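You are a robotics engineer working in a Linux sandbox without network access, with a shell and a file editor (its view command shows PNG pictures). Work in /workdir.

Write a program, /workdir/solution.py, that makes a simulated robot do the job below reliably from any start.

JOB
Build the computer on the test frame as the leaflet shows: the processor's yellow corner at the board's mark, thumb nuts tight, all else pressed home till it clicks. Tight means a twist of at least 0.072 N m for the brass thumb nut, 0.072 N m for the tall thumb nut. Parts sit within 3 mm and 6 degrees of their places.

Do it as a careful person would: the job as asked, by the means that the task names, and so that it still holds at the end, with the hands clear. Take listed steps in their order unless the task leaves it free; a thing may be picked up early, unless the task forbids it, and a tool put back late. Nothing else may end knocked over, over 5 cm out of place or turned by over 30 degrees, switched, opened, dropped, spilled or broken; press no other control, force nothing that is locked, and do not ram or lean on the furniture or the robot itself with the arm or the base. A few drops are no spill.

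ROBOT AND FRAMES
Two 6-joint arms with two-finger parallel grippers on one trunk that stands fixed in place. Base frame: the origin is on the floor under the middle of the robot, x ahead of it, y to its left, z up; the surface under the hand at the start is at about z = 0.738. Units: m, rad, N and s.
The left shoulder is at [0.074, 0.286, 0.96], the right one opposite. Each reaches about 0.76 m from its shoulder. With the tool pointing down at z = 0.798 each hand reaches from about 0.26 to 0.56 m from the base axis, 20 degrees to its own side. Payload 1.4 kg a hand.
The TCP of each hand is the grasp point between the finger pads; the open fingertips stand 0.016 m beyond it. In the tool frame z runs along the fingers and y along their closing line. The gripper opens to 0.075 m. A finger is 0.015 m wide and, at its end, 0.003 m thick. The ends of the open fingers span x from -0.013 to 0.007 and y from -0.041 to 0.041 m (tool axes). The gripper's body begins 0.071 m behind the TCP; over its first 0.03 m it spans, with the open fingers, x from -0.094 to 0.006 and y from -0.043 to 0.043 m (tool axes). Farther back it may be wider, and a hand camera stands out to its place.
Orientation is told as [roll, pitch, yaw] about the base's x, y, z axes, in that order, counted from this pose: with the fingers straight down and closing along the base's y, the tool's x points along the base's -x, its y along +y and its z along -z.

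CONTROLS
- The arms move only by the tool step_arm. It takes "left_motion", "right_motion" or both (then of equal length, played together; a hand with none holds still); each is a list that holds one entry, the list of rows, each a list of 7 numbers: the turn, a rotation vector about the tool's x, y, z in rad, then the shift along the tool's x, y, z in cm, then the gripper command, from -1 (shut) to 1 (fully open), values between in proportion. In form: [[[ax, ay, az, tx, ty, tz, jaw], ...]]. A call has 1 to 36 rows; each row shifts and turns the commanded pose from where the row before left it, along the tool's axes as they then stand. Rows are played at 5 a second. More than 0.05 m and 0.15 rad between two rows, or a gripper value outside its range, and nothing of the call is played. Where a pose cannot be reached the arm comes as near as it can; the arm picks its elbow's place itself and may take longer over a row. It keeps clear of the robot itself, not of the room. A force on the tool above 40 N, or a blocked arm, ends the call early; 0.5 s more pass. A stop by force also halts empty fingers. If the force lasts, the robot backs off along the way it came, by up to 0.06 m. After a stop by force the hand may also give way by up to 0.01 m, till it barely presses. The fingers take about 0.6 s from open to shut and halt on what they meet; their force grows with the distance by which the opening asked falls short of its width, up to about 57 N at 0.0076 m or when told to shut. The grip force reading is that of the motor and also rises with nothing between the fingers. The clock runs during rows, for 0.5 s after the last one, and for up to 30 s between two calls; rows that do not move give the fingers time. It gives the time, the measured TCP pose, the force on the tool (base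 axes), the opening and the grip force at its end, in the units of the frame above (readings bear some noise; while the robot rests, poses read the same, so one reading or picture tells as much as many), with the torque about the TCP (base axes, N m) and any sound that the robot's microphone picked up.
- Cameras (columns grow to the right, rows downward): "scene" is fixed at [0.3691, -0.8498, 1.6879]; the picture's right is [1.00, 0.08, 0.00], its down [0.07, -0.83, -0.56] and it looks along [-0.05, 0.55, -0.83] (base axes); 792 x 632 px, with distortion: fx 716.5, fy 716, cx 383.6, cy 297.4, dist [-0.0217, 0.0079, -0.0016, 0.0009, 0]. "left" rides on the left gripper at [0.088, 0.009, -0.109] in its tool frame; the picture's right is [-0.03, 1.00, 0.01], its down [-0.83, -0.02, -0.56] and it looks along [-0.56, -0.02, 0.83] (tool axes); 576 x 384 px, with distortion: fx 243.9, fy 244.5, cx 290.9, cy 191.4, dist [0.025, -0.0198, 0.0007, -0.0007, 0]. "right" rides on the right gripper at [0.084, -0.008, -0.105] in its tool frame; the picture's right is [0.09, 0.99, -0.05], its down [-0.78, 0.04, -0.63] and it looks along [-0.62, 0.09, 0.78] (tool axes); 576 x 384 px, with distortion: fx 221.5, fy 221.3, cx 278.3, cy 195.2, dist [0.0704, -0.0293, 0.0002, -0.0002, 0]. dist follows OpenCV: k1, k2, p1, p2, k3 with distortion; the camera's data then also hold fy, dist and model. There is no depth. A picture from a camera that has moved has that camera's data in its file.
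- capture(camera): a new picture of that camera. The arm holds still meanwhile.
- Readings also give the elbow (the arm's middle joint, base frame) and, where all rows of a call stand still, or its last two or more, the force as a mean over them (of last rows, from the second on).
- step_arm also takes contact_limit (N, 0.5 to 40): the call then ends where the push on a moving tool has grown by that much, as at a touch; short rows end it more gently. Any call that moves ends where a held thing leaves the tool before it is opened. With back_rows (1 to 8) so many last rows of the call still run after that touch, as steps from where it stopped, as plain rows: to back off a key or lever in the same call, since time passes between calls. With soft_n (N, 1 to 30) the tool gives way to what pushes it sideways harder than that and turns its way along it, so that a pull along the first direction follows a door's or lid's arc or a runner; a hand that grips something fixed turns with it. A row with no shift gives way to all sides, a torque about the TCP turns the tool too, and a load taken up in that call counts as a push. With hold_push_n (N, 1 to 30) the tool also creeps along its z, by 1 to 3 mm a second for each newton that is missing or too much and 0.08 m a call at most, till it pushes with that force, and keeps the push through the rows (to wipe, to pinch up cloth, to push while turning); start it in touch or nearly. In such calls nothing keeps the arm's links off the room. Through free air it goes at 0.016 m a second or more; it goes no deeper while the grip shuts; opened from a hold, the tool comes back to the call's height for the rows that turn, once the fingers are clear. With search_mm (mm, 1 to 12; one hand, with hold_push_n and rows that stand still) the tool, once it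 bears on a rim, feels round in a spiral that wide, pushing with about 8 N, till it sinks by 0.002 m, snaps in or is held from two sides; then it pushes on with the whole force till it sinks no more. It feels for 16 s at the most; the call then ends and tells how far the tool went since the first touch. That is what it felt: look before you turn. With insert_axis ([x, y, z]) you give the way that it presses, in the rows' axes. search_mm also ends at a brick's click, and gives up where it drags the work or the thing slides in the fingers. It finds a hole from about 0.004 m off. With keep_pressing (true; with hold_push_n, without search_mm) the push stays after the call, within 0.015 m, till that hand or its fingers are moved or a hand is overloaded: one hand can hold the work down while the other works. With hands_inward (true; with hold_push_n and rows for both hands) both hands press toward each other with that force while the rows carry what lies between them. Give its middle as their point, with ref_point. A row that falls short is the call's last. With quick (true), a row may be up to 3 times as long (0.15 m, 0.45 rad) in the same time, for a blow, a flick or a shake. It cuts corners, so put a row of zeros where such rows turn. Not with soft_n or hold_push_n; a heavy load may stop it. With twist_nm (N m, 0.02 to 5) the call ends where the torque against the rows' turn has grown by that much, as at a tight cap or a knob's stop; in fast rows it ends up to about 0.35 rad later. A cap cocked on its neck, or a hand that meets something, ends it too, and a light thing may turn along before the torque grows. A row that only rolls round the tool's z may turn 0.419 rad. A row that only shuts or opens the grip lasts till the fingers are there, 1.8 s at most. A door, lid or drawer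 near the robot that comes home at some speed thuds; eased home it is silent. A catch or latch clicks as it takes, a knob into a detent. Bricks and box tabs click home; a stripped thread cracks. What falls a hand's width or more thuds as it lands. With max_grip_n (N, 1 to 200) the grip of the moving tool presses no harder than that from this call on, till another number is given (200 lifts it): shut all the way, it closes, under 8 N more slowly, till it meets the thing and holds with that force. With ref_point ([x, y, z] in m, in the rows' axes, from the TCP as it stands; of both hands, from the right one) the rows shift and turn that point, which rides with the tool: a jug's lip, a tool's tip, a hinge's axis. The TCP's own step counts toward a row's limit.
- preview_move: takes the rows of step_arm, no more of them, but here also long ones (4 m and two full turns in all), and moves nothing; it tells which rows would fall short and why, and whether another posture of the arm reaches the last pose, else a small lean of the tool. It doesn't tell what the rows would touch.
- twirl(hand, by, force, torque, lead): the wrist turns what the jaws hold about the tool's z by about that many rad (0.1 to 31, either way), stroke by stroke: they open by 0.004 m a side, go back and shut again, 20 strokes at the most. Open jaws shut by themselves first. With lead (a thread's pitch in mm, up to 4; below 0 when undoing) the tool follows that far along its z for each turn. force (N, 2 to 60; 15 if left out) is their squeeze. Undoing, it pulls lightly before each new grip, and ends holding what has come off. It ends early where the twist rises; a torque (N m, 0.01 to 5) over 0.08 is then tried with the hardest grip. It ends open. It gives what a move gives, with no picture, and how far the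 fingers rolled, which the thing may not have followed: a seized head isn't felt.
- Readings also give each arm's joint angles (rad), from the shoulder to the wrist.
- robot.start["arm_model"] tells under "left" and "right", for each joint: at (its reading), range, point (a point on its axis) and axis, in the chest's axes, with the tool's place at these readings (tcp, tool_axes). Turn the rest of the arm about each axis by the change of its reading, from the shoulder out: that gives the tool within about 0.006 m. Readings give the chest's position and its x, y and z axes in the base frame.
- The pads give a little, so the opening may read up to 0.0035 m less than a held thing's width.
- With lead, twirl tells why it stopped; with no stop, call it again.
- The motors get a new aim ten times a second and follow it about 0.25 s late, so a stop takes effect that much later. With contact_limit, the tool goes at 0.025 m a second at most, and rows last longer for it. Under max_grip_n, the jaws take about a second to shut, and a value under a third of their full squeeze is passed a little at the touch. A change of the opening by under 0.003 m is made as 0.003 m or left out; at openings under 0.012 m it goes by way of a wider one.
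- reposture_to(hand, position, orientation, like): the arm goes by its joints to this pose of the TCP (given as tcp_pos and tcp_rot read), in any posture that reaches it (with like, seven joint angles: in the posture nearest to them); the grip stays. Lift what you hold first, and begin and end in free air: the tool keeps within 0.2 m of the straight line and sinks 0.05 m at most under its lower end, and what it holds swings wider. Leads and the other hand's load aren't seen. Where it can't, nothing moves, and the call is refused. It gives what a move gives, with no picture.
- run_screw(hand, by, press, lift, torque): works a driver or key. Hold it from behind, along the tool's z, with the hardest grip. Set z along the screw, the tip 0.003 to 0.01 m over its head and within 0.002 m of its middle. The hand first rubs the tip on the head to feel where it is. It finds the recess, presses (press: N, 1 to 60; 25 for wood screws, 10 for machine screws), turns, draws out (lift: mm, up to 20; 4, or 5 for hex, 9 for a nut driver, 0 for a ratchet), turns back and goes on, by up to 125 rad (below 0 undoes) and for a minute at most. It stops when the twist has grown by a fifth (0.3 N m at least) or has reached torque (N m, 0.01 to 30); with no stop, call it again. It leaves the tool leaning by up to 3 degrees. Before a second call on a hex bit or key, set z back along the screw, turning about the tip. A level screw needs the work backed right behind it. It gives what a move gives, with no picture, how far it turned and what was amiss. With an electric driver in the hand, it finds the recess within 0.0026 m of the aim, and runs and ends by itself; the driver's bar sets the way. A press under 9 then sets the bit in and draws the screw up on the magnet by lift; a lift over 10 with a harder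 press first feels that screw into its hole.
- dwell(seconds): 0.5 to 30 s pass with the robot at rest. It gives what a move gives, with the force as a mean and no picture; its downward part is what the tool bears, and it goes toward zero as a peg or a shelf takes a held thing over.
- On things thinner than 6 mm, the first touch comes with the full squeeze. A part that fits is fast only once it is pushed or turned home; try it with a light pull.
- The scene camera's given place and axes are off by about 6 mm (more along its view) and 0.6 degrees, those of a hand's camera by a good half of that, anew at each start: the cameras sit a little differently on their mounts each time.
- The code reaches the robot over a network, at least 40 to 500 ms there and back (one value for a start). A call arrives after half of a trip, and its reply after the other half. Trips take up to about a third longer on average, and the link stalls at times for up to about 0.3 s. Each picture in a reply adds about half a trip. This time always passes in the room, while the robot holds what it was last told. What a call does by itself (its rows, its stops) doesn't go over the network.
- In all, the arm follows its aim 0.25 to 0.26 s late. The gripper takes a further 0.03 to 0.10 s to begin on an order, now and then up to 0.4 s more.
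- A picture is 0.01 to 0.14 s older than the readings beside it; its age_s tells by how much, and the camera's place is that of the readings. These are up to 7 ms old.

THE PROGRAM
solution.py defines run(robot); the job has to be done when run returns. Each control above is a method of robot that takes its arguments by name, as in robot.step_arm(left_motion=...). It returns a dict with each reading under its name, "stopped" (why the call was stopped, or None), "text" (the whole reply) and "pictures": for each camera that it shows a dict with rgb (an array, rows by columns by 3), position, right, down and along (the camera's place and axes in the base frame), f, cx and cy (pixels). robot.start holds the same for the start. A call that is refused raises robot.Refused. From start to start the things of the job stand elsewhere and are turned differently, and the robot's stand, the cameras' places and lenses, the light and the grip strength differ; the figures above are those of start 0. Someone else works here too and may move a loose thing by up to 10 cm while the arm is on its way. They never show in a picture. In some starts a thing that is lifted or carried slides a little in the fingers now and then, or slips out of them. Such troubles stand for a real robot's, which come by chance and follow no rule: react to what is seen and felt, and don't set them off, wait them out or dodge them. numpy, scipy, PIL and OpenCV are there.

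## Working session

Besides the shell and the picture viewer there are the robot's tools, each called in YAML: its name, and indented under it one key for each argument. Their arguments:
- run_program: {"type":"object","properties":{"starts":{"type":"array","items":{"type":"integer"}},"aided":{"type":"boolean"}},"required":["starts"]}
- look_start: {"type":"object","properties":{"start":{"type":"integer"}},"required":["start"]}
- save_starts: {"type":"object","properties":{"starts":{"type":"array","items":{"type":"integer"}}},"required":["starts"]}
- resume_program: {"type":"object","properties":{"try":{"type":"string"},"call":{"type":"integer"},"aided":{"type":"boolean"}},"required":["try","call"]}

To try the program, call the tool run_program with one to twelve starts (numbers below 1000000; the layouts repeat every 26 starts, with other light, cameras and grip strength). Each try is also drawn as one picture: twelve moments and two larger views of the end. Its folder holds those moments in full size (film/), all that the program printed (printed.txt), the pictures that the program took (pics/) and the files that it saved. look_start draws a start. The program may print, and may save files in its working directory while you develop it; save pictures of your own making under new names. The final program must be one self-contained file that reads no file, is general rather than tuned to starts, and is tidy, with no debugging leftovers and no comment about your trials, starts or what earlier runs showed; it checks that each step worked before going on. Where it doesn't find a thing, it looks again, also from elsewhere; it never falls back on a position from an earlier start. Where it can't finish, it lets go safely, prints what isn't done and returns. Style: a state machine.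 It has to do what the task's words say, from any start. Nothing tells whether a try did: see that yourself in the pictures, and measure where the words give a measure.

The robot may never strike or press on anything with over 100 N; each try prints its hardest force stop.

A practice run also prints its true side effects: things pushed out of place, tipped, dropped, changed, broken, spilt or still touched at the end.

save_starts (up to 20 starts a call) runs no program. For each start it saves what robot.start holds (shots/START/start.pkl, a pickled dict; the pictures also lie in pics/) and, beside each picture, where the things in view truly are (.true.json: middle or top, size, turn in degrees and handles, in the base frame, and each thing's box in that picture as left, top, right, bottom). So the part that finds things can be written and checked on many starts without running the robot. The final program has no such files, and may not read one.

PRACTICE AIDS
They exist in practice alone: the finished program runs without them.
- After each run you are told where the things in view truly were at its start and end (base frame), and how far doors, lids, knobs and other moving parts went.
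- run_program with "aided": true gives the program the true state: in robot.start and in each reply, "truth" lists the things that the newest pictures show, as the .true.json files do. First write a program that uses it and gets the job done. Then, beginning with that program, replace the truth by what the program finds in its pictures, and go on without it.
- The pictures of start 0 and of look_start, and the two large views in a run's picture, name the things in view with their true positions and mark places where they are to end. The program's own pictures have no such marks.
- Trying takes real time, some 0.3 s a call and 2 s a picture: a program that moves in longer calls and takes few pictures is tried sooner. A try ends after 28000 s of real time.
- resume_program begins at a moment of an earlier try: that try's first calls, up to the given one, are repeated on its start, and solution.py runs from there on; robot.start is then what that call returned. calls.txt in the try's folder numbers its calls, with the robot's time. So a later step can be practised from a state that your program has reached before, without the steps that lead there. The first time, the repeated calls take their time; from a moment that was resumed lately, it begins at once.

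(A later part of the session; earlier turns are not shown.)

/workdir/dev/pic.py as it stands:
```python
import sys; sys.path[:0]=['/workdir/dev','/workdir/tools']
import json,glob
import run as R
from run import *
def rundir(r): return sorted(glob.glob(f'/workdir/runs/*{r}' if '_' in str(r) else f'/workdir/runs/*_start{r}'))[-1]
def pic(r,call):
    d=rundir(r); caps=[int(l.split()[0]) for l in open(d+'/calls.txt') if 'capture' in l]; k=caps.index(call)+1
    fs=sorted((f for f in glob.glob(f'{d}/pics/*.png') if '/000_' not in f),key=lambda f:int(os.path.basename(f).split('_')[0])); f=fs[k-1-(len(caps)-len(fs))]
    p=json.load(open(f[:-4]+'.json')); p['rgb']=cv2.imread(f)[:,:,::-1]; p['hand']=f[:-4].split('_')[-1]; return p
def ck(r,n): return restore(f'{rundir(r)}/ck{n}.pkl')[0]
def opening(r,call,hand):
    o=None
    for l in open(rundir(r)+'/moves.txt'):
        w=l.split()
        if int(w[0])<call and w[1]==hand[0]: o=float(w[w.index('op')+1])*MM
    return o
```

```bash
cd /workdir && cat src/m_machine.py
```

```text
# ---------------------------------------------------------------------------------------------
# The job, as a state machine
# ---------------------------------------------------------------------------------------------

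# The leaflet's steps: the part, what it goes on, and where (mm at full size).
STEPS = [(BOARD, FRAME, (0, 0, 25.2)),
         *[(BRASS_NUT, FRAME, (x, y, 26.8)) for x, y in STUDS],
         (PROCESSOR, BOARD, (-5, 12, 4.5)),
         (STORAGE, BOARD, (68.5, 16, 1.8)),
         (SINK, BOARD, (-5, 12, 8.9)),
         *[(TALL_NUT, BOARD, (x, y, 15.4)) for x, y in POSTS],
         (FAN, SINK, (0, 0, 30.3)),
         (GUARD, FAN, (0, 0, 9.6)),
         (MEMORY, BOARD, (0, -36, 2.6)),
         (MEMORY, BOARD, (0, -60, 2.6)),
         (STICK, BOARD, (0, -78, 2.5)),
         (CARD, BOARD, (-73, 2, 1.8))]

# Hand poses for the first look round: bearing outward from the shoulder, distance, lean, side tilt and roll.
SURVEY = [(80, 0.24, -10, 0, 20), (55, 0.24, -10, 0, 0), (38, 0.40, 8, 0, -20), (20, 0.28, -8, 0, -100), (15, 0.32, -8, -12, -30),
          (15, 0.25, 12, 0, 0), (10, 0.40, 12, 10, 20), (15, 0.41, 12, 0, 100), (-20, 0.28, -8, 0, 100), (-20, 0.25, -10, 12, 25),
          (-15, 0.32, 12, 0, -100), (-15, 0.41, 0, 0, -100), (-15, 0.40, 10, -10, -20), (-42, 0.40, 8, 0, 15), (-45, 0.33, -5, 0, 0)]
PATIENCE = 20  # setbacks in one step, after which the job is given up


def look_over_table(world, swerve):
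    """Pictures of the whole table. swerve (degrees) varies the places from which they are taken."""
    views = []
    for arm in world.arms:
        park(world, world.other(arm))
        arm.jaws, outward = 0.06, np.sign(SHOULDER[arm.hand][1])
        for bearing, distance, lean, side, roll in SURVEY:
            T = (shift(SHOULDER[arm.hand]) @ turn(2, outward * (bearing + swerve / 3) * DEG) @ shift((distance, 0, -0.01))
                 @ turn(1, -lean * DEG) @ turn(0, side * DEG) @ turn(2, np.clip(roll + swerve, -100, 100) * DEG) @ DOWN)
            if Clutter.around(world, arm).gap(T, load_balls(world, arm)) > 0.02:
                travel(world, arm, T)
                views.append(world.look(arm))
    return views


class State(enum.Enum):
    SURVEY = "survey"
    CHOOSE = "choose"
    FIND = "find"
    SEARCH = "search"
    PLAN = "plan"
    SLIDE = "slide"
    DRAG = "drag"
    TAKE = "take"
    SET_DOWN = "set_down"
    HAND_OVER = "hand_over"
    INSERT = "insert"
    CHECK = "check"
    PRESS = "press"
    TIGHTEN = "tighten"
    RECOVER = "recover"
    TIDY = "tidy"
    FINISH = "finish"
    DONE = "done"


class Builder:
    """Each state is a method that does its work and returns the next state."""

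    def __init__(self, robot):
        self.world, self.mishaps = World(robot, KIT), (Setback, robot.Refused, ValueError)
        self.seats = [Seat(self.world, *step) for step in STEPS]
        self.tray, self.stick = self.world.of_kind(TRAY, STICK)
        self.seat, self.thing, self.leg, self.arm, self.surveys = self.seats[0], None, None, None, 0

    def step(self, state):
        if self.seat.setbacks > PATIENCE:
            state = State.FINISH
        try:
            return getattr(self, state.value)()
        except Moved as change:
            print(f"{state.value}: {change}")
            self.seat.setbacks += 0.3
            return State.CHOOSE if state is State.SLIDE or self.seat.part else State.PLAN
        except self.mishaps as setback:
            print(f"{state.value}: {setback}")
            self.seat.setbacks += 1
            if state in (State.SLIDE, State.TAKE, State.HAND_OVER, State.INSERT):
                self.thing.failures[self.leg.arm.hand, self.leg.grasp] += 1
            if state is State.INSERT and clicked(self.arm):
                self.seat.part = self.thing
            return State.RECOVER

    def survey(self):
        """Look over the whole table for all that is missing."""
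        world, again = self.world, self.surveys > 0
        views = look_over_table(world, 35 * np.sin(2 * self.surveys))
        self.surveys += 1
        for view in views:
            world.see_fingers(view)
        discover(world, views, world.of_kind(FRAME, BOARD, GUARD, CARD, FAN, STORAGE, SINK), again)
        discover(world, views, [self.tray], near=None if again else whereabouts(world, views, MEMORY))
        world.chart = Chart(world, views)
        close = look_round(world, self.tray.middle, 0.19, 3) if self.tray.found and not again else []
        for kind in (MEMORY, STICK):
            discover(world, close or views, world.of_kind(kind), again)
        for kinds in ([PROCESSOR], NUTS):
            discover(world, views, world.of_kind(*kinds), again)
        world.chart = Chart(world, views + close)
        if not self.thing or self.thing.found and self.thing.kind in (FRAME, BOARD, TRAY):
            return State.CHOOSE
        self.thing.lose()
        best_guess(world, views, self.thing)
        return State.SEARCH

    def choose(self):
        """Take up the next step, with the handiest part that is free for it. The stick stands so loosely on the
        slotted stand that it is set aside before anything else is pulled out of the stand."""
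        def unhandiness(thing):
            if not thing.found:
                return 10 + (thing.hint is None) - 20 * (thing.kind is MEMORY and thing.hint is not None)
            distance = norm(thing.middle - seat.T[:3, 3] * (thing.kind in NUTS))
            return -30 if isinstance(thing.parent, Arm) else distance + min(0.1 * sum(thing.failures.values()), 1)

        if self.seats[-1].done:
            return State.TIDY
        if self.seat.done:
            first, *later = [seat for seat in self.seats if not seat.done]
            alike = [seat for seat in later if seat.kind is first.kind and seat.kind in NUTS and seat.base.found]
            self.seat = min([first, *alike], key=lambda seat: remoteness(seat.T)) if alike else first
        seat = self.seat
        if not seat.base.found:
            self.thing = seat.marks()[0]
            return State.FIND
        if seat.part:
            self.thing = seat.part
            return State.CHECK
        free = [thing for thing in self.world.of_kind(seat.kind) if all(other.part is not thing for other in self.seats)]
        for thing in free if seat.kind in (MEMORY, STICK) and self.tray.found and not seat.setbacks else ():
            thing.hint = self.tray.T if thing.hint is None else thing.hint
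        self.thing = min(free, key=unhandiness)
        if self.thing.parent is self.stick.parent is self.tray or isinstance(self.stick.parent, Arm):
            self.thing = self.stick
        if self.thing.parent is self.world.table and seat.kind in NUTS:
            self.thing.lose()
        return State.PLAN if self.thing.found else State.FIND

    def find(self):
        """Look closely round the place where a part was last seen, for all that is missing there."""
        world, thing, views = self.world, self.thing, []
        for distance in (0.16, 0.23) if thing.hint is not None else ():
            place = thing.last_place()
            views += look_round(world, place, distance + thing.shape.radius, 2, views)
            lost = [one for one in world.things if not one.parent and one.hint is not None and norm(one.hint[:2, 3] - place[:2]) < 0.12]
            for kind in dict.fromkeys(one.kind for one in lost):
                discover(world, views, [one for one in lost if one.kind is kind], strayed=True)
            if thing.found:
                return State.PLAN if thing.kind in NUTS else State.CHOOSE
        return State.SEARCH

    def search(self):
        """Look for a part that may have fallen in any way: round where it was last seen, then round where it seems to be."""
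        world, thing, views = self.world, self.thing, []
        for distance, count, enough in ((0.2, 4, 0.5), (0.14, 3, 0.1)):
            if thing.hint is None:
                break
            views += look_round(world, thing.last_place(), distance + thing.shape.radius, count)
            weight, group = best_guess(world, views, thing)
            trace('guess', *['%.2f' % (f * w) for f, w, _ in sorted(thing.guesses, key=lambda g: -g[0] * g[1])[:6]], thing.last_place()[:2] * 1e3)  #DBG
            if weight > enough:
                establish(world, [one.view for one in group], {thing: group})
            if thing.found:
                return State.PLAN if thing.kind in NUTS else State.CHOOSE
        self.seat.setbacks, thing.hint = self.seat.setbacks + 2.5, None
        return State.SURVEY

    def plan(self):
        """Choose hands and grasps for the part, or else bring the part, what carries it or its seat within reach."""
        world, thing, tray, work = self.world, self.thing, self.tray, self.seat.marks()[0]
        seat = next(seat for seat in [self.seat, *self.seats] if seat.kind is thing.kind)
        for one in [work, *thing.chain()] if not isinstance(thing.parent, Arm) else ():
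            make_sure_of(world, one)
        level_roll(thing)
        seat.way = UPRIGHT
        shunned = [(tray.middle + 0.08 * inward(arm, tray.T), 0.15) for arm in world.arms if seat is not self.seat and tray.found]
        route = Route(world, thing, seat.T, shunned)
        self.leg = route.first_leg()
        if isinstance(thing.parent, Arm):
            if self.leg:
                return self.onward()
            discard(world, thing)
            raise Setback(f"no way leads on with the {thing.kind.name} as it sat in the fingers")
        awkward = not self.leg or thing.kind is MEMORY and route.taking.min() > 2.2
        if awkward and thing.parent is tray and self.can_slide(tray, [(rider, rider.T) for rider in tray.riders()], 4):
            return State.SLIDE
        if thing.kind in NUTS and remoteness(seat.T) > 0.585 and self.can_slide(work, [(thing, seat.T)]):
            return State.SLIDE
        remote = route.taking.min() > (4.5 + 2 * thing.kind.weight if self.leg else 2.5) and remoteness(thing.T) > 0.56
        if (remote or np.isinf(route.taking.min())) and thing.parent is world.table and not (thing.kind.perch and self.leg):
            self.leg = dragging(world, thing) or self.leg
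        if self.leg:
            return State.TAKE if self.leg.grasp else State.DRAG
        if route.taking.min() < np.inf and any(self.can_slide(work, [(thing, seat.T)], leeway) for leeway in (0.75, 4)):
            return State.SLIDE
        self.seat.setbacks += 3
        raise Setback(f"no way brings the {thing.kind.name} to its seat")

    def can_slide(self, carrier, *aims):
        """Make it the next move to slide a thing, if that helps and can be done."""
        leg = sliding(self.world, carrier, *aims)
        if leg:
            self.thing, self.leg = carrier, leg
        return bool(leg)

    def onward(self):
        if self.leg.station is not None:
            return State.SET_DOWN
        return State.HAND_OVER if self.leg.taker else State.INSERT

    def slide(self):
        slide(self.world, self.thing, self.leg)
        self.seat.setbacks += 0.5
        return State.CHOOSE

    def drag(self):
        drag(self.world, self.thing, self.leg)
        self.seat.setbacks += 0.5
        return State.FIND

    def take(self):
        take(self.world, self.thing, self.leg)
        return self.onward()

    def set_down(self):
        set_down(self.world, self.thing, self.leg.station)
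        self.seat.setbacks += 0.5
        return State.PLAN if self.thing.kind is self.seat.kind else State.CHOOSE

    def hand_over(self):
        hand_over(self.world, self.thing, self.leg)
        self.seat.setbacks += 0.5
        return State.PLAN

    def insert(self):
        world, thing, seat = self.world, self.thing, self.seat
        self.arm, seat.way, seat.presses, seat.wound, seat.tight = self.leg.arm, self.leg.way, 0, 0.0, False
        for arm in world.arms:
            arm.heard = ""
        insert(world, thing, seat)
        seat.part = thing
        let_go(world, thing, seat.base)
        return State.CHECK

    def check(self):
        """A part is home when it has clicked or, if it has no catch, is seen to lie flush. A nut is home on two of
        three signs: it bears the twist, it lies flush, it has been given far more turns than its thread has."""
        def within(height):
            return sits(self.world, self.thing, seat, self.arm, height)

        seat, kind = self.seat, self.seat.kind
        flush, entered, overwound = 1.1 * MM + 0.15 * kind.mouth, 0.6 * kind.mouth, seat.wound > MOST_TURNS
        if kind.clicks and any(map(clicked, self.world.arms)):
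            return self.complete()
        if kind in (PROCESSOR, STORAGE, FAN) and not seat.presses:
            return State.PRESS
        if kind.clicks:
            if within(entered + 1.5 * MM):
                return State.PRESS if seat.presses < 3 - kind.handed else self.start_over()
        elif kind in NUTS:
            if seat.tight and overwound or (seat.tight or overwound) and within(flush):
                return self.complete()
            if seat.tight or not overwound and within(entered):
                return State.TIGHTEN
        elif within(flush):
            return self.complete()
        elif kind is PROCESSOR and seat.presses < 3 and within(kind.mouth + 1.5 * MM):
            return State.PRESS
        seat.part = None
        raise Setback(f"the {kind.name} does not sit on its seat")

    def start_over(self):
        """A part that will not be pressed home is taken out again. The guard's two faces are hard to tell apart,
        so after a fall it may well be the wrong way up."""
        print(f"check: the {self.thing.kind.name} does not click")
        if self.thing.kind is GUARD and self.thing.hint is not None:
            self.thing.relabel(self.world.sized((0, 0, 17)).T @ OVERTURNED)
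            self.thing.doubt(1)
        self.seat.part, self.seat.setbacks = None, self.seat.setbacks + 1
        return State.PLAN

    def complete(self):
        """From now on the part moves with what it sits on; but the frame is located by the board, which hides it."""
        thing, seat = self.thing, self.seat
        tilt = 0.6 if thing.kind in (BOARD, SINK) else 0.25
        thing.attach(seat.base, seat.placed(), spread((0.05, 0.05, 0.4), (tilt, tilt, 0.3)), seated=True)
        if thing.kind is BOARD:
            thing.attach(self.world.table)
            seat.base.attach(thing, seated=True)
            thing.home = thing.T if seat.base.home is None else seat.base.home @ inverse(seat.base.pose.T)
        seat.done = True
        return State.CHOOSE

    def press(self):
        thing, seat = self.thing, self.seat
        if not thing.kind.handed:
            thing.attach(seat.base, seat.placed() @ shift(0.3 * thing.kind.mouth * UP), spread(2, (1, 1, 1.5)))
        seat.presses += 1
        self.arm = press_home(self.world, thing, seat)
        return State.CHECK

    def tighten(self):
        world, thing, seat = self.world, self.thing, self.seat
        stroke = stroke_for(world, thing, seat)
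        if not stroke and self.can_slide(seat.marks()[0], [(thing, seat.T)], 4):
            return State.SLIDE
        if not stroke:
            raise Setback(f"no hand can turn the {thing.kind.name}")
        trace('stroke', stroke[0].hand, stroke[1].lean / DEG, np.ptp(stroke[2]) / DEG)  #DBG
        self.arm = stroke[0]
        seat.tight = tighten(world, thing, seat, *stroke)
        return State.CHECK

    def recover(self):
        """Get the hands clear, and see what has become of the work and of the part."""
        world, thing, work = self.world, self.thing, self.seat.marks()[0]
        if thing and thing is self.seat.part and isinstance(thing.parent, Arm):
            let_go(world, thing, self.seat.base)
        withdraw_both(world)
        if not thing:
            return State.SURVEY
        well_held = isinstance(thing.parent, Arm) and holding(thing.parent, thing) and reassess(world, thing)
        if work.found and not shows(world, work, 0.26):
            work.lose()
        if isinstance(thing.parent, Arm):
            if not (work.found and well_held):
                discard(world, thing)
        elif thing is not work and thing is not self.seat.part:
            if thing.kind in (TRAY, MEMORY, STICK) and self.tray.found and not shows(world, self.tray, 0.22):
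                self.tray.lose()
            if thing.found and thing is not self.tray:
                thing.lose()
            if work.found and not thing.found:
                return State.SEARCH if self.tray.found else State.FIND
        return State.CHOOSE

    def tidy(self):
        """Slide back what has been moved from its place."""
        for thing in (self.tray, self.seat.marks()[0]):
            if thing.home is not None and not thing.found:
                self.thing = thing
                return State.FIND
            if thing.home is not None and self.can_slide(thing):
                return State.SLIDE
        return State.FINISH

    def finish(self):
        """Lay down whatever is held, take the hands away, and say what is left undone."""
        world = self.world
        for arm in world.arms:
            try:
                withdraw(world, arm)
                if world.held_by(arm):
                    discard(world, world.held_by(arm))
                park(world, arm)
            except self.mishaps as setback:
                print(f"finish: {setback}")
        undone = [seat.kind.name for seat in self.seats if not seat.done]
        print("Not fitted: " + ", ".join(undone) if undone else "All parts are fitted.")
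        return State.DONE


def run(robot):
    builder, state = Builder(robot), State.SURVEY
    while state is not State.DONE:
        state = builder.step(state)
```

run_program:
  starts: [443,449]

```text
start 443: the program ran to its end; ended at 2999 s after 1892 calls; force stops 0; side effects: none; picture: runs/068_start443/film.png
truly, at the start (base frame, m): test frame middle [0.504, 0.085, 0.763], turned -34.0 degrees; mainboard middle [0.606, 0.316, 0.76], turned -6.0 degrees; processor middle [0.381, -0.108, 0.758], turned -103.0 degrees; heat sink middle [0.46, -0.146, 0.762], turned -130.0 degrees; brass thumb nut middle [0.425, 0.3, 0.751], turned -93.0 degrees; brass thumb nut middle [0.479, -0.238, 0.751], turned -34.0 degrees; brass thumb nut middle [0.383, 0.327, 0.751], turned -49.0 degrees; brass thumb nut middle [0.459, 0.424, 0.751], turned -127.0 degrees; storage module middle [0.338, -0.246, 0.752], turned 56.0 degrees; tall thumb nut middle [0.345, -0.19, 0.751], turned -116.0 degrees; tall thumb nut middle [0.466, 0.331, 0.751], turned 175.0 degrees; cooling fan middle [0.415, -0.383, 0.752], turned -30.0 degrees; fan guard middle [0.614, -0.306, 0.75], turned -39.0 degrees; memory module middle [0.626, -0.129, 0.764], turned 71.0 degrees; memory module middle [0.655, -0.139, 0.764], turned 71.0 degrees; network card middle [0.726, -0.249, 0.75], turned -7.0 degrees
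truly, at the end (base frame, m): test frame middle [0.501, 0.091, 0.763], turned -33.0 degrees; mainboard middle [0.501, 0.092, 0.784], turned -33.0 degrees; heat sink middle [0.502, 0.103, 0.794], turned -33.0 degrees; brass thumb nut middle [0.4, 0.069, 0.78], turned -109.0 degrees; brass thumb nut middle [0.523, -0.01, 0.78], turned -9.0 degrees; brass thumb nut middle [0.602, 0.113, 0.78], turned -176.0 degrees; storage module middle [0.563, 0.07, 0.778], turned 147.0 degrees; tall thumb nut middle [0.538, 0.081, 0.801], turned -154.0 degrees; tall thumb nut middle [0.468, 0.127, 0.801], turned 77.0 degrees; cooling fan middle [0.502, 0.103, 0.813], turned 57.0 degrees; fan guard middle [0.502, 0.103, 0.82], turned 57.0 degrees; memory module middle [0.483, 0.063, 0.788], turned -33.0 degrees; memory module middle [0.47, 0.044, 0.788], turned -33.0 degrees; network card middle [0.445, 0.131, 0.794], turned -32.0 degrees; yellow boot stick middle [0.461, 0.03, 0.795], turned 148.0 degrees
All parts are fitted.

start 449: the program ran to its end; ended at 3334 s after 2339 calls; force stops 0; side effects: none; picture: runs/068_start449/film.png
truly, at the start (base frame, m): test frame middle [0.527, 0.138, 0.767], turned 166.0 degrees; mainboard middle [0.577, 0.402, 0.764], turned -178.0 degrees; processor middle [0.385, 0.021, 0.763], turned -111.0 degrees; heat sink middle [0.503, -0.107, 0.766], turned -85.0 degrees; brass thumb nut middle [0.416, 0.244, 0.756], turned -77.0 degrees; brass thumb nut middle [0.486, 0.286, 0.756], turned 110.0 degrees; brass thumb nut middle [0.35, -0.166, 0.756], turned -20.0 degrees; brass thumb nut middle [0.467, 0.33, 0.756], turned 51.0 degrees; storage module middle [0.398, 0.168, 0.757], turned 176.0 degrees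; tall thumb nut middle [0.46, 0.407, 0.755], turned 44.0 degrees; tall thumb nut middle [0.501, -0.347, 0.755], turned -45.0 degrees; cooling fan middle [0.756, -0.242, 0.757], turned 29.0 degrees; fan guard middle [0.365, -0.261, 0.754], turned 36.0 degrees; memory module middle [0.639, -0.164, 0.769], turned 101.0 degrees; memory module middle [0.67, -0.158, 0.769], turned 101.0 degrees; network card middle [0.599, -0.338, 0.754], turned 21.0 degrees
truly, at the end (base frame, m): test frame middle [0.53, 0.162, 0.767], turned -172.0 degrees; mainboard middle [0.53, 0.161, 0.789], turned -172.0 degrees; heat sink middle [0.536, 0.15, 0.799], turned 8.0 degrees; brass thumb nut middle [0.468, 0.078, 0.785], turned -145.0 degrees; brass thumb nut middle [0.447, 0.224, 0.785], turned 100.0 degrees; brass thumb nut middle [0.61, 0.12, 0.785], turned -148.0 degrees; brass thumb nut middle [0.592, 0.245, 0.785], turned 81.0 degrees; storage module middle [0.469, 0.137, 0.783], turned -172.0 degrees; tall thumb nut middle [0.494, 0.145, 0.805], turned 152.0 degrees; tall thumb nut middle [0.578, 0.157, 0.805], turned 115.0 degrees; cooling fan middle [0.536, 0.15, 0.817], turned 98.0 degrees; fan guard middle [0.536, 0.15, 0.825], turned 98.0 degrees; memory module middle [0.525, 0.195, 0.792], turned -172.0 degrees; memory module middle [0.522, 0.217, 0.792], turned -172.0 degrees; network card middle [0.598, 0.169, 0.798], turned -172.0 degrees; yellow boot stick middle [0.52, 0.234, 0.799], turned -172.0 degrees
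insert: the brass thumb nut does not go into its seat
insert: the brass thumb nut does not go into its seat
insert: the brass thumb nut does not go into its seat
take: the jaws stopped at 0.0 mm on the boot stick
take: the boot stick is not where it was
All parts are fitted.
```

View /workdir/runs/068_start449/film.png

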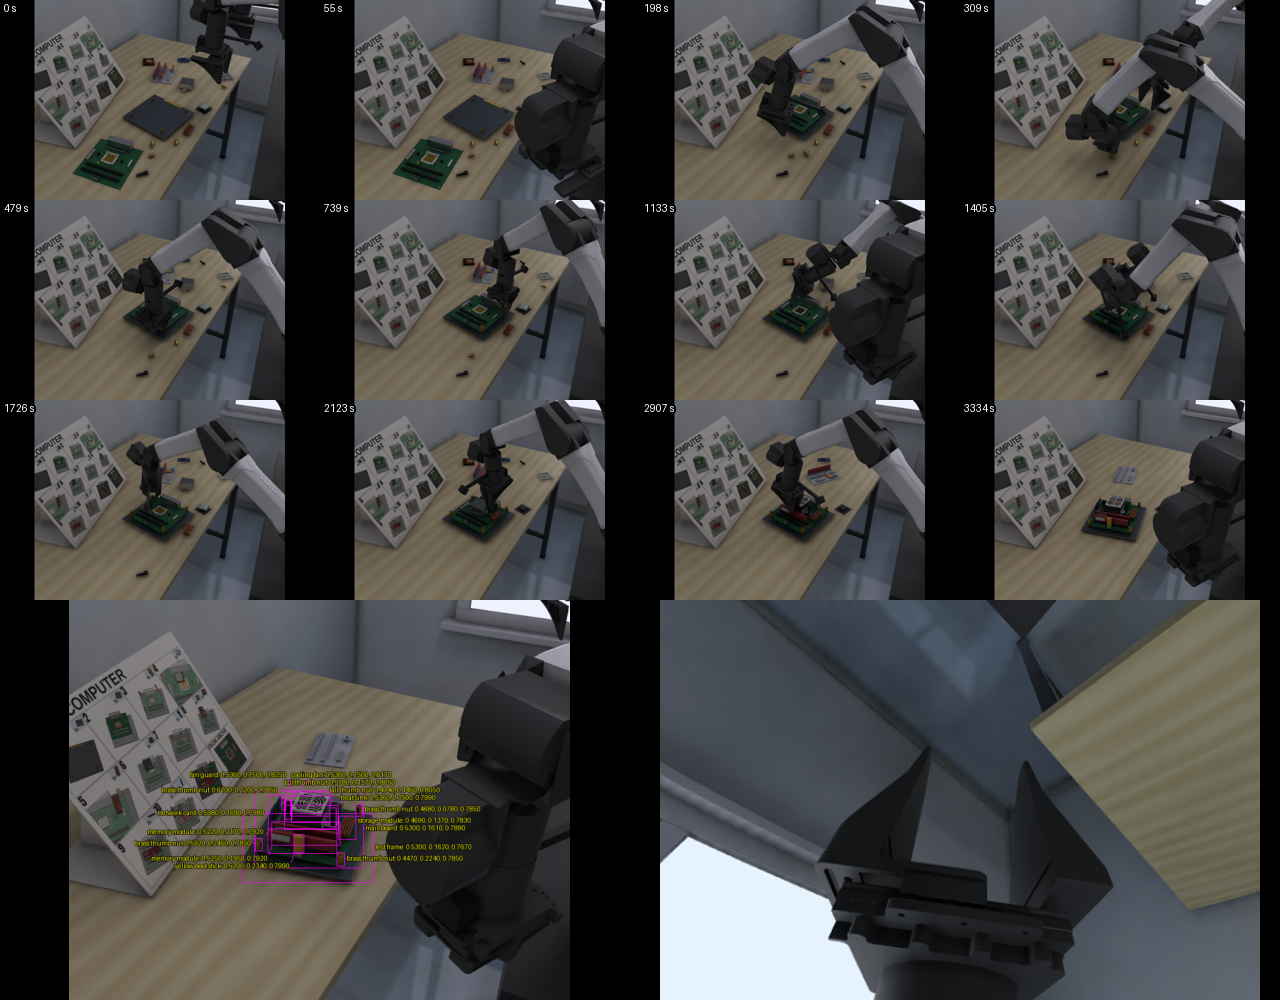

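```bash
cd /workdir && cp solution.py /tmp/solution_068.py && ls runs/068_start449 | head; ls runs/068_start449/film; df -h /workdir | tail -1; head -c 1500 runs/068_start449/calls.txt; cat dev/replay.py | head -40
```

```text
calls.txt
film
film.png
pics
printed.txt
solution.py
00_0s.png
01_55s.png
02_198s.png
03_309s.png
04_479s.png
05_739s.png
06_1133s.png
07_1405s.png
08_1726s.png
09_2123s.png
10_2907s.png
11_3334s.png
/dev/vda        252G   19G   64G  23% /
1 0.1 s capture
2 0.2 s capture
3 3.5 s step_arm
4 8.0 s step_arm
5 8.1 s capture
6 10.8 s step_arm
7 10.8 s capture
8 13.2 s step_arm
9 13.3 s capture
10 17.4 s step_arm
11 17.4 s capture
12 20.7 s step_arm
13 20.8 s capture
14 23.2 s step_arm
15 23.2 s capture
16 25.4 s step_arm
17 25.5 s capture
18 29.1 s step_arm
19 29.2 s capture
20 31.9 s step_arm
21 31.9 s capture
22 35.4 s step_arm
23 35.4 s capture
24 40.1 s step_arm
25 40.1 s capture
26 42.1 s step_arm
27 42.2 s capture
28 45.9 s step_arm
29 45.9 s capture
30 48.4 s step_arm
31 48.4 s capture
32 50.5 s step_arm
33 50.5 s capture
34 54.8 s step_arm
35 56.8 s step_arm
36 56.8 s capture
37 58.9 s step_arm
38 58.9 s capture
39 61.2 s step_arm
40 61.2 s capture
41 64.5 s step_arm
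42 64.5 s capture
43 68.0 s step_arm
44 68.0 s capture
45 70.5 s step_arm
46 70.5 s capture
47 72.8 s step_arm
48 72.8 s capture
49 76.3 s step_arm
50 76.3 s capture
51 79.0 s step_arm
52 79.0 s capture
53 82.5 s step_arm
54 82.5 s capture
55 87.3 s step_arm
56 87.4 s capture
57 89.5 s step_arm
58 89.5 s capture
59 93.2 s step_arm
60 93.2 s capture
61 96.2 s step_arm
62 96.3 s capture
63 98.3 s step_arm
64 98.4 s capture
65 131.8 s step_arm
66 131.9 s capture
67 139.3 s step_arm
68 139.4 s capture
69 144.0 s step_arm
70 144.1 s capture
71 166.4 s step_arm
72 166.5 s capture
73 168.0 s step_arm
74 168.7 s step_arm
75 169.5 s step_arm
76 170.3 s step_arm
77 170.3 s capture
78 171.6 s step_arm
79 171.7 s capture
80 172.5 s step_arm
81 173.3 s step_"""replay(run, ckrun, first, last): yields (builder, arm, view, call) for each picture of a run"""
import sys; sys.path[:0]=['/workdir/dev']
from pic import *
def replay(r,ckr,n0,n1):
    b=ck(ckr,n0); w=b.world; d=rundir(r)
    for o in w.things+w.arms+b.seats+[b]:
        for k,v in DEFAULTS.items(): o.__dict__.setdefault(k,v)
    mv={int(l.split()[0]):l.split() for l in open(d+'/moves.txt')}
    for l in open(d+'/calls.txt'):
        n=int(l.split()[0])
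        if not n0<n<=n1: continue
        if 'capture' in l:
            p=pic(r,n); arm=w.arms[p['hand']=='right']; arm.capture=lambda:p; yield b,arm,real_look(w,arm),n
        elif n in mv:
            m=mv[n]; arm=w.arms[m[1]=='r']; h=arm.hand; q=np.array(m[3:9],float)/1e3; T=tool_pose(h,q)@DOWN
            arm.take({'text':'',h+'_opening':float(m[m.index('op')+1])*MM,h+'_joint angles':np.insert(q*JOINT_SIGNS[h]+JOINT_ZEROS,2,0),h+'_tcp_pos':T[:3,3],h+'_tcp_rot':Rotation.from_matrix(T[:3,:3]).as_euler('xyz')})
def tw(A,B): x=to_twist(inverse(A)@B); return '(%.1f %.1f %.1f|%.1f %.1f %.1f)'%(*x[:3]/DEG,*x[3:]/MM)
```

```bash
cd /workdir && for s in 443 449; do ls -l --time-style=full-iso runs/068_start$s/ | cut -c30-; ls -ltr --time-style=full-iso runs/068_start$s/pics | sed -n '2p;$p' | cut -c30-; ls runs/068_start$s/pics | wc -l; awk '{print $4}' runs/068_start$s/calls.txt | sort | uniq -c; done; for d in runs/067_*; do echo $d $(ls -ltr --time-style=+%T $d/pics | sed -n '2p;$p' | awk '{print $6}') $(grep -c capture $d/calls.txt) $(wc -l < $d/calls.txt); done; uptime; ps aux --sort=-%cpu | head -5 | cut -c1-200
```

```text
410 1970-01-01 00:00:00.000000000 +0000 calls.txt
096 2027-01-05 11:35:51.539142610 +0000 film
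826 1970-01-01 00:00:00.000000000 +0000 film.png
864 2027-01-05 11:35:03.287801609 +0000 pics
 22 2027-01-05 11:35:06.177366166 +0000 printed.txt
430 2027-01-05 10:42:10.687353190 +0000 solution.py
17 1970-01-01 00:00:00.000000000 +0000 997_right.png
76 1970-01-01 00:00:00.000000000 +0000 000_left.json
838
    416 capture
     15 reposture_to
   1461 step_arm

426 1970-01-01 00:00:00.000000000 +0000 calls.txt
096 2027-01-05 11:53:48.727188044 +0000 film
103 1970-01-01 00:00:00.000000000 +0000 film.png
864 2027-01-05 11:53:01.829077421 +0000 pics
276 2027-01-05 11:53:04.527423441 +0000 printed.txt
430 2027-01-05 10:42:05.150315099 +0000 solution.py
62 1970-01-01 00:00:00.000000000 +0000 998_right.png
74 1970-01-01 00:00:00.000000000 +0000 000_left.json
1236
    615 capture
     15 reposture_to
   1709 step_arm
runs/067_start389 00:00:00 00:00:00 272 967
runs/067_start416 00:00:00 00:00:00 170 544
runs/067_start418 00:00:00 00:00:00 218 750
runs/067_start419 00:00:00 00:00:00 197 639
runs/067_start423 00:00:00 00:00:00 241 803
runs/067_start426 00:00:00 00:00:00 302 915
runs/067_start428 00:00:00 00:00:00 251 768
runs/067_start429 00:00:00 00:00:00 232 750
runs/067_start432 00:00:00 00:00:00 179 645
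runs/067_start433 00:00:00 00:00:00 216 685
runs/067_start435 00:00:00 00:00:00 227 738
runs/067_start438 00:00:00 00:00:00 338 1111
 11:54:20 up 23:45,  0 users,  load average: 0.18, 0.11, 0.10
USER       PID %CPU %MEM    VSZ   RSS TTY      STAT START   TIME COMMAND
agent    19378  3.8  0.0   5988  3268 ?        S    11:54   0:00 bash /dev/fd/3
root     15264  0.5  0.0      0     0 ?        I    04:46   2:11 [kdamond.0]
root         1  0.4  0.4  70108 16748 ?        S<Ll Jan04   6:24 /process_api --firecracker-init --addr 0.0.0.0:2024 --max-ws-buffer-size 32768 --block-local-connections --log-vsock-port 5002 --contro
```

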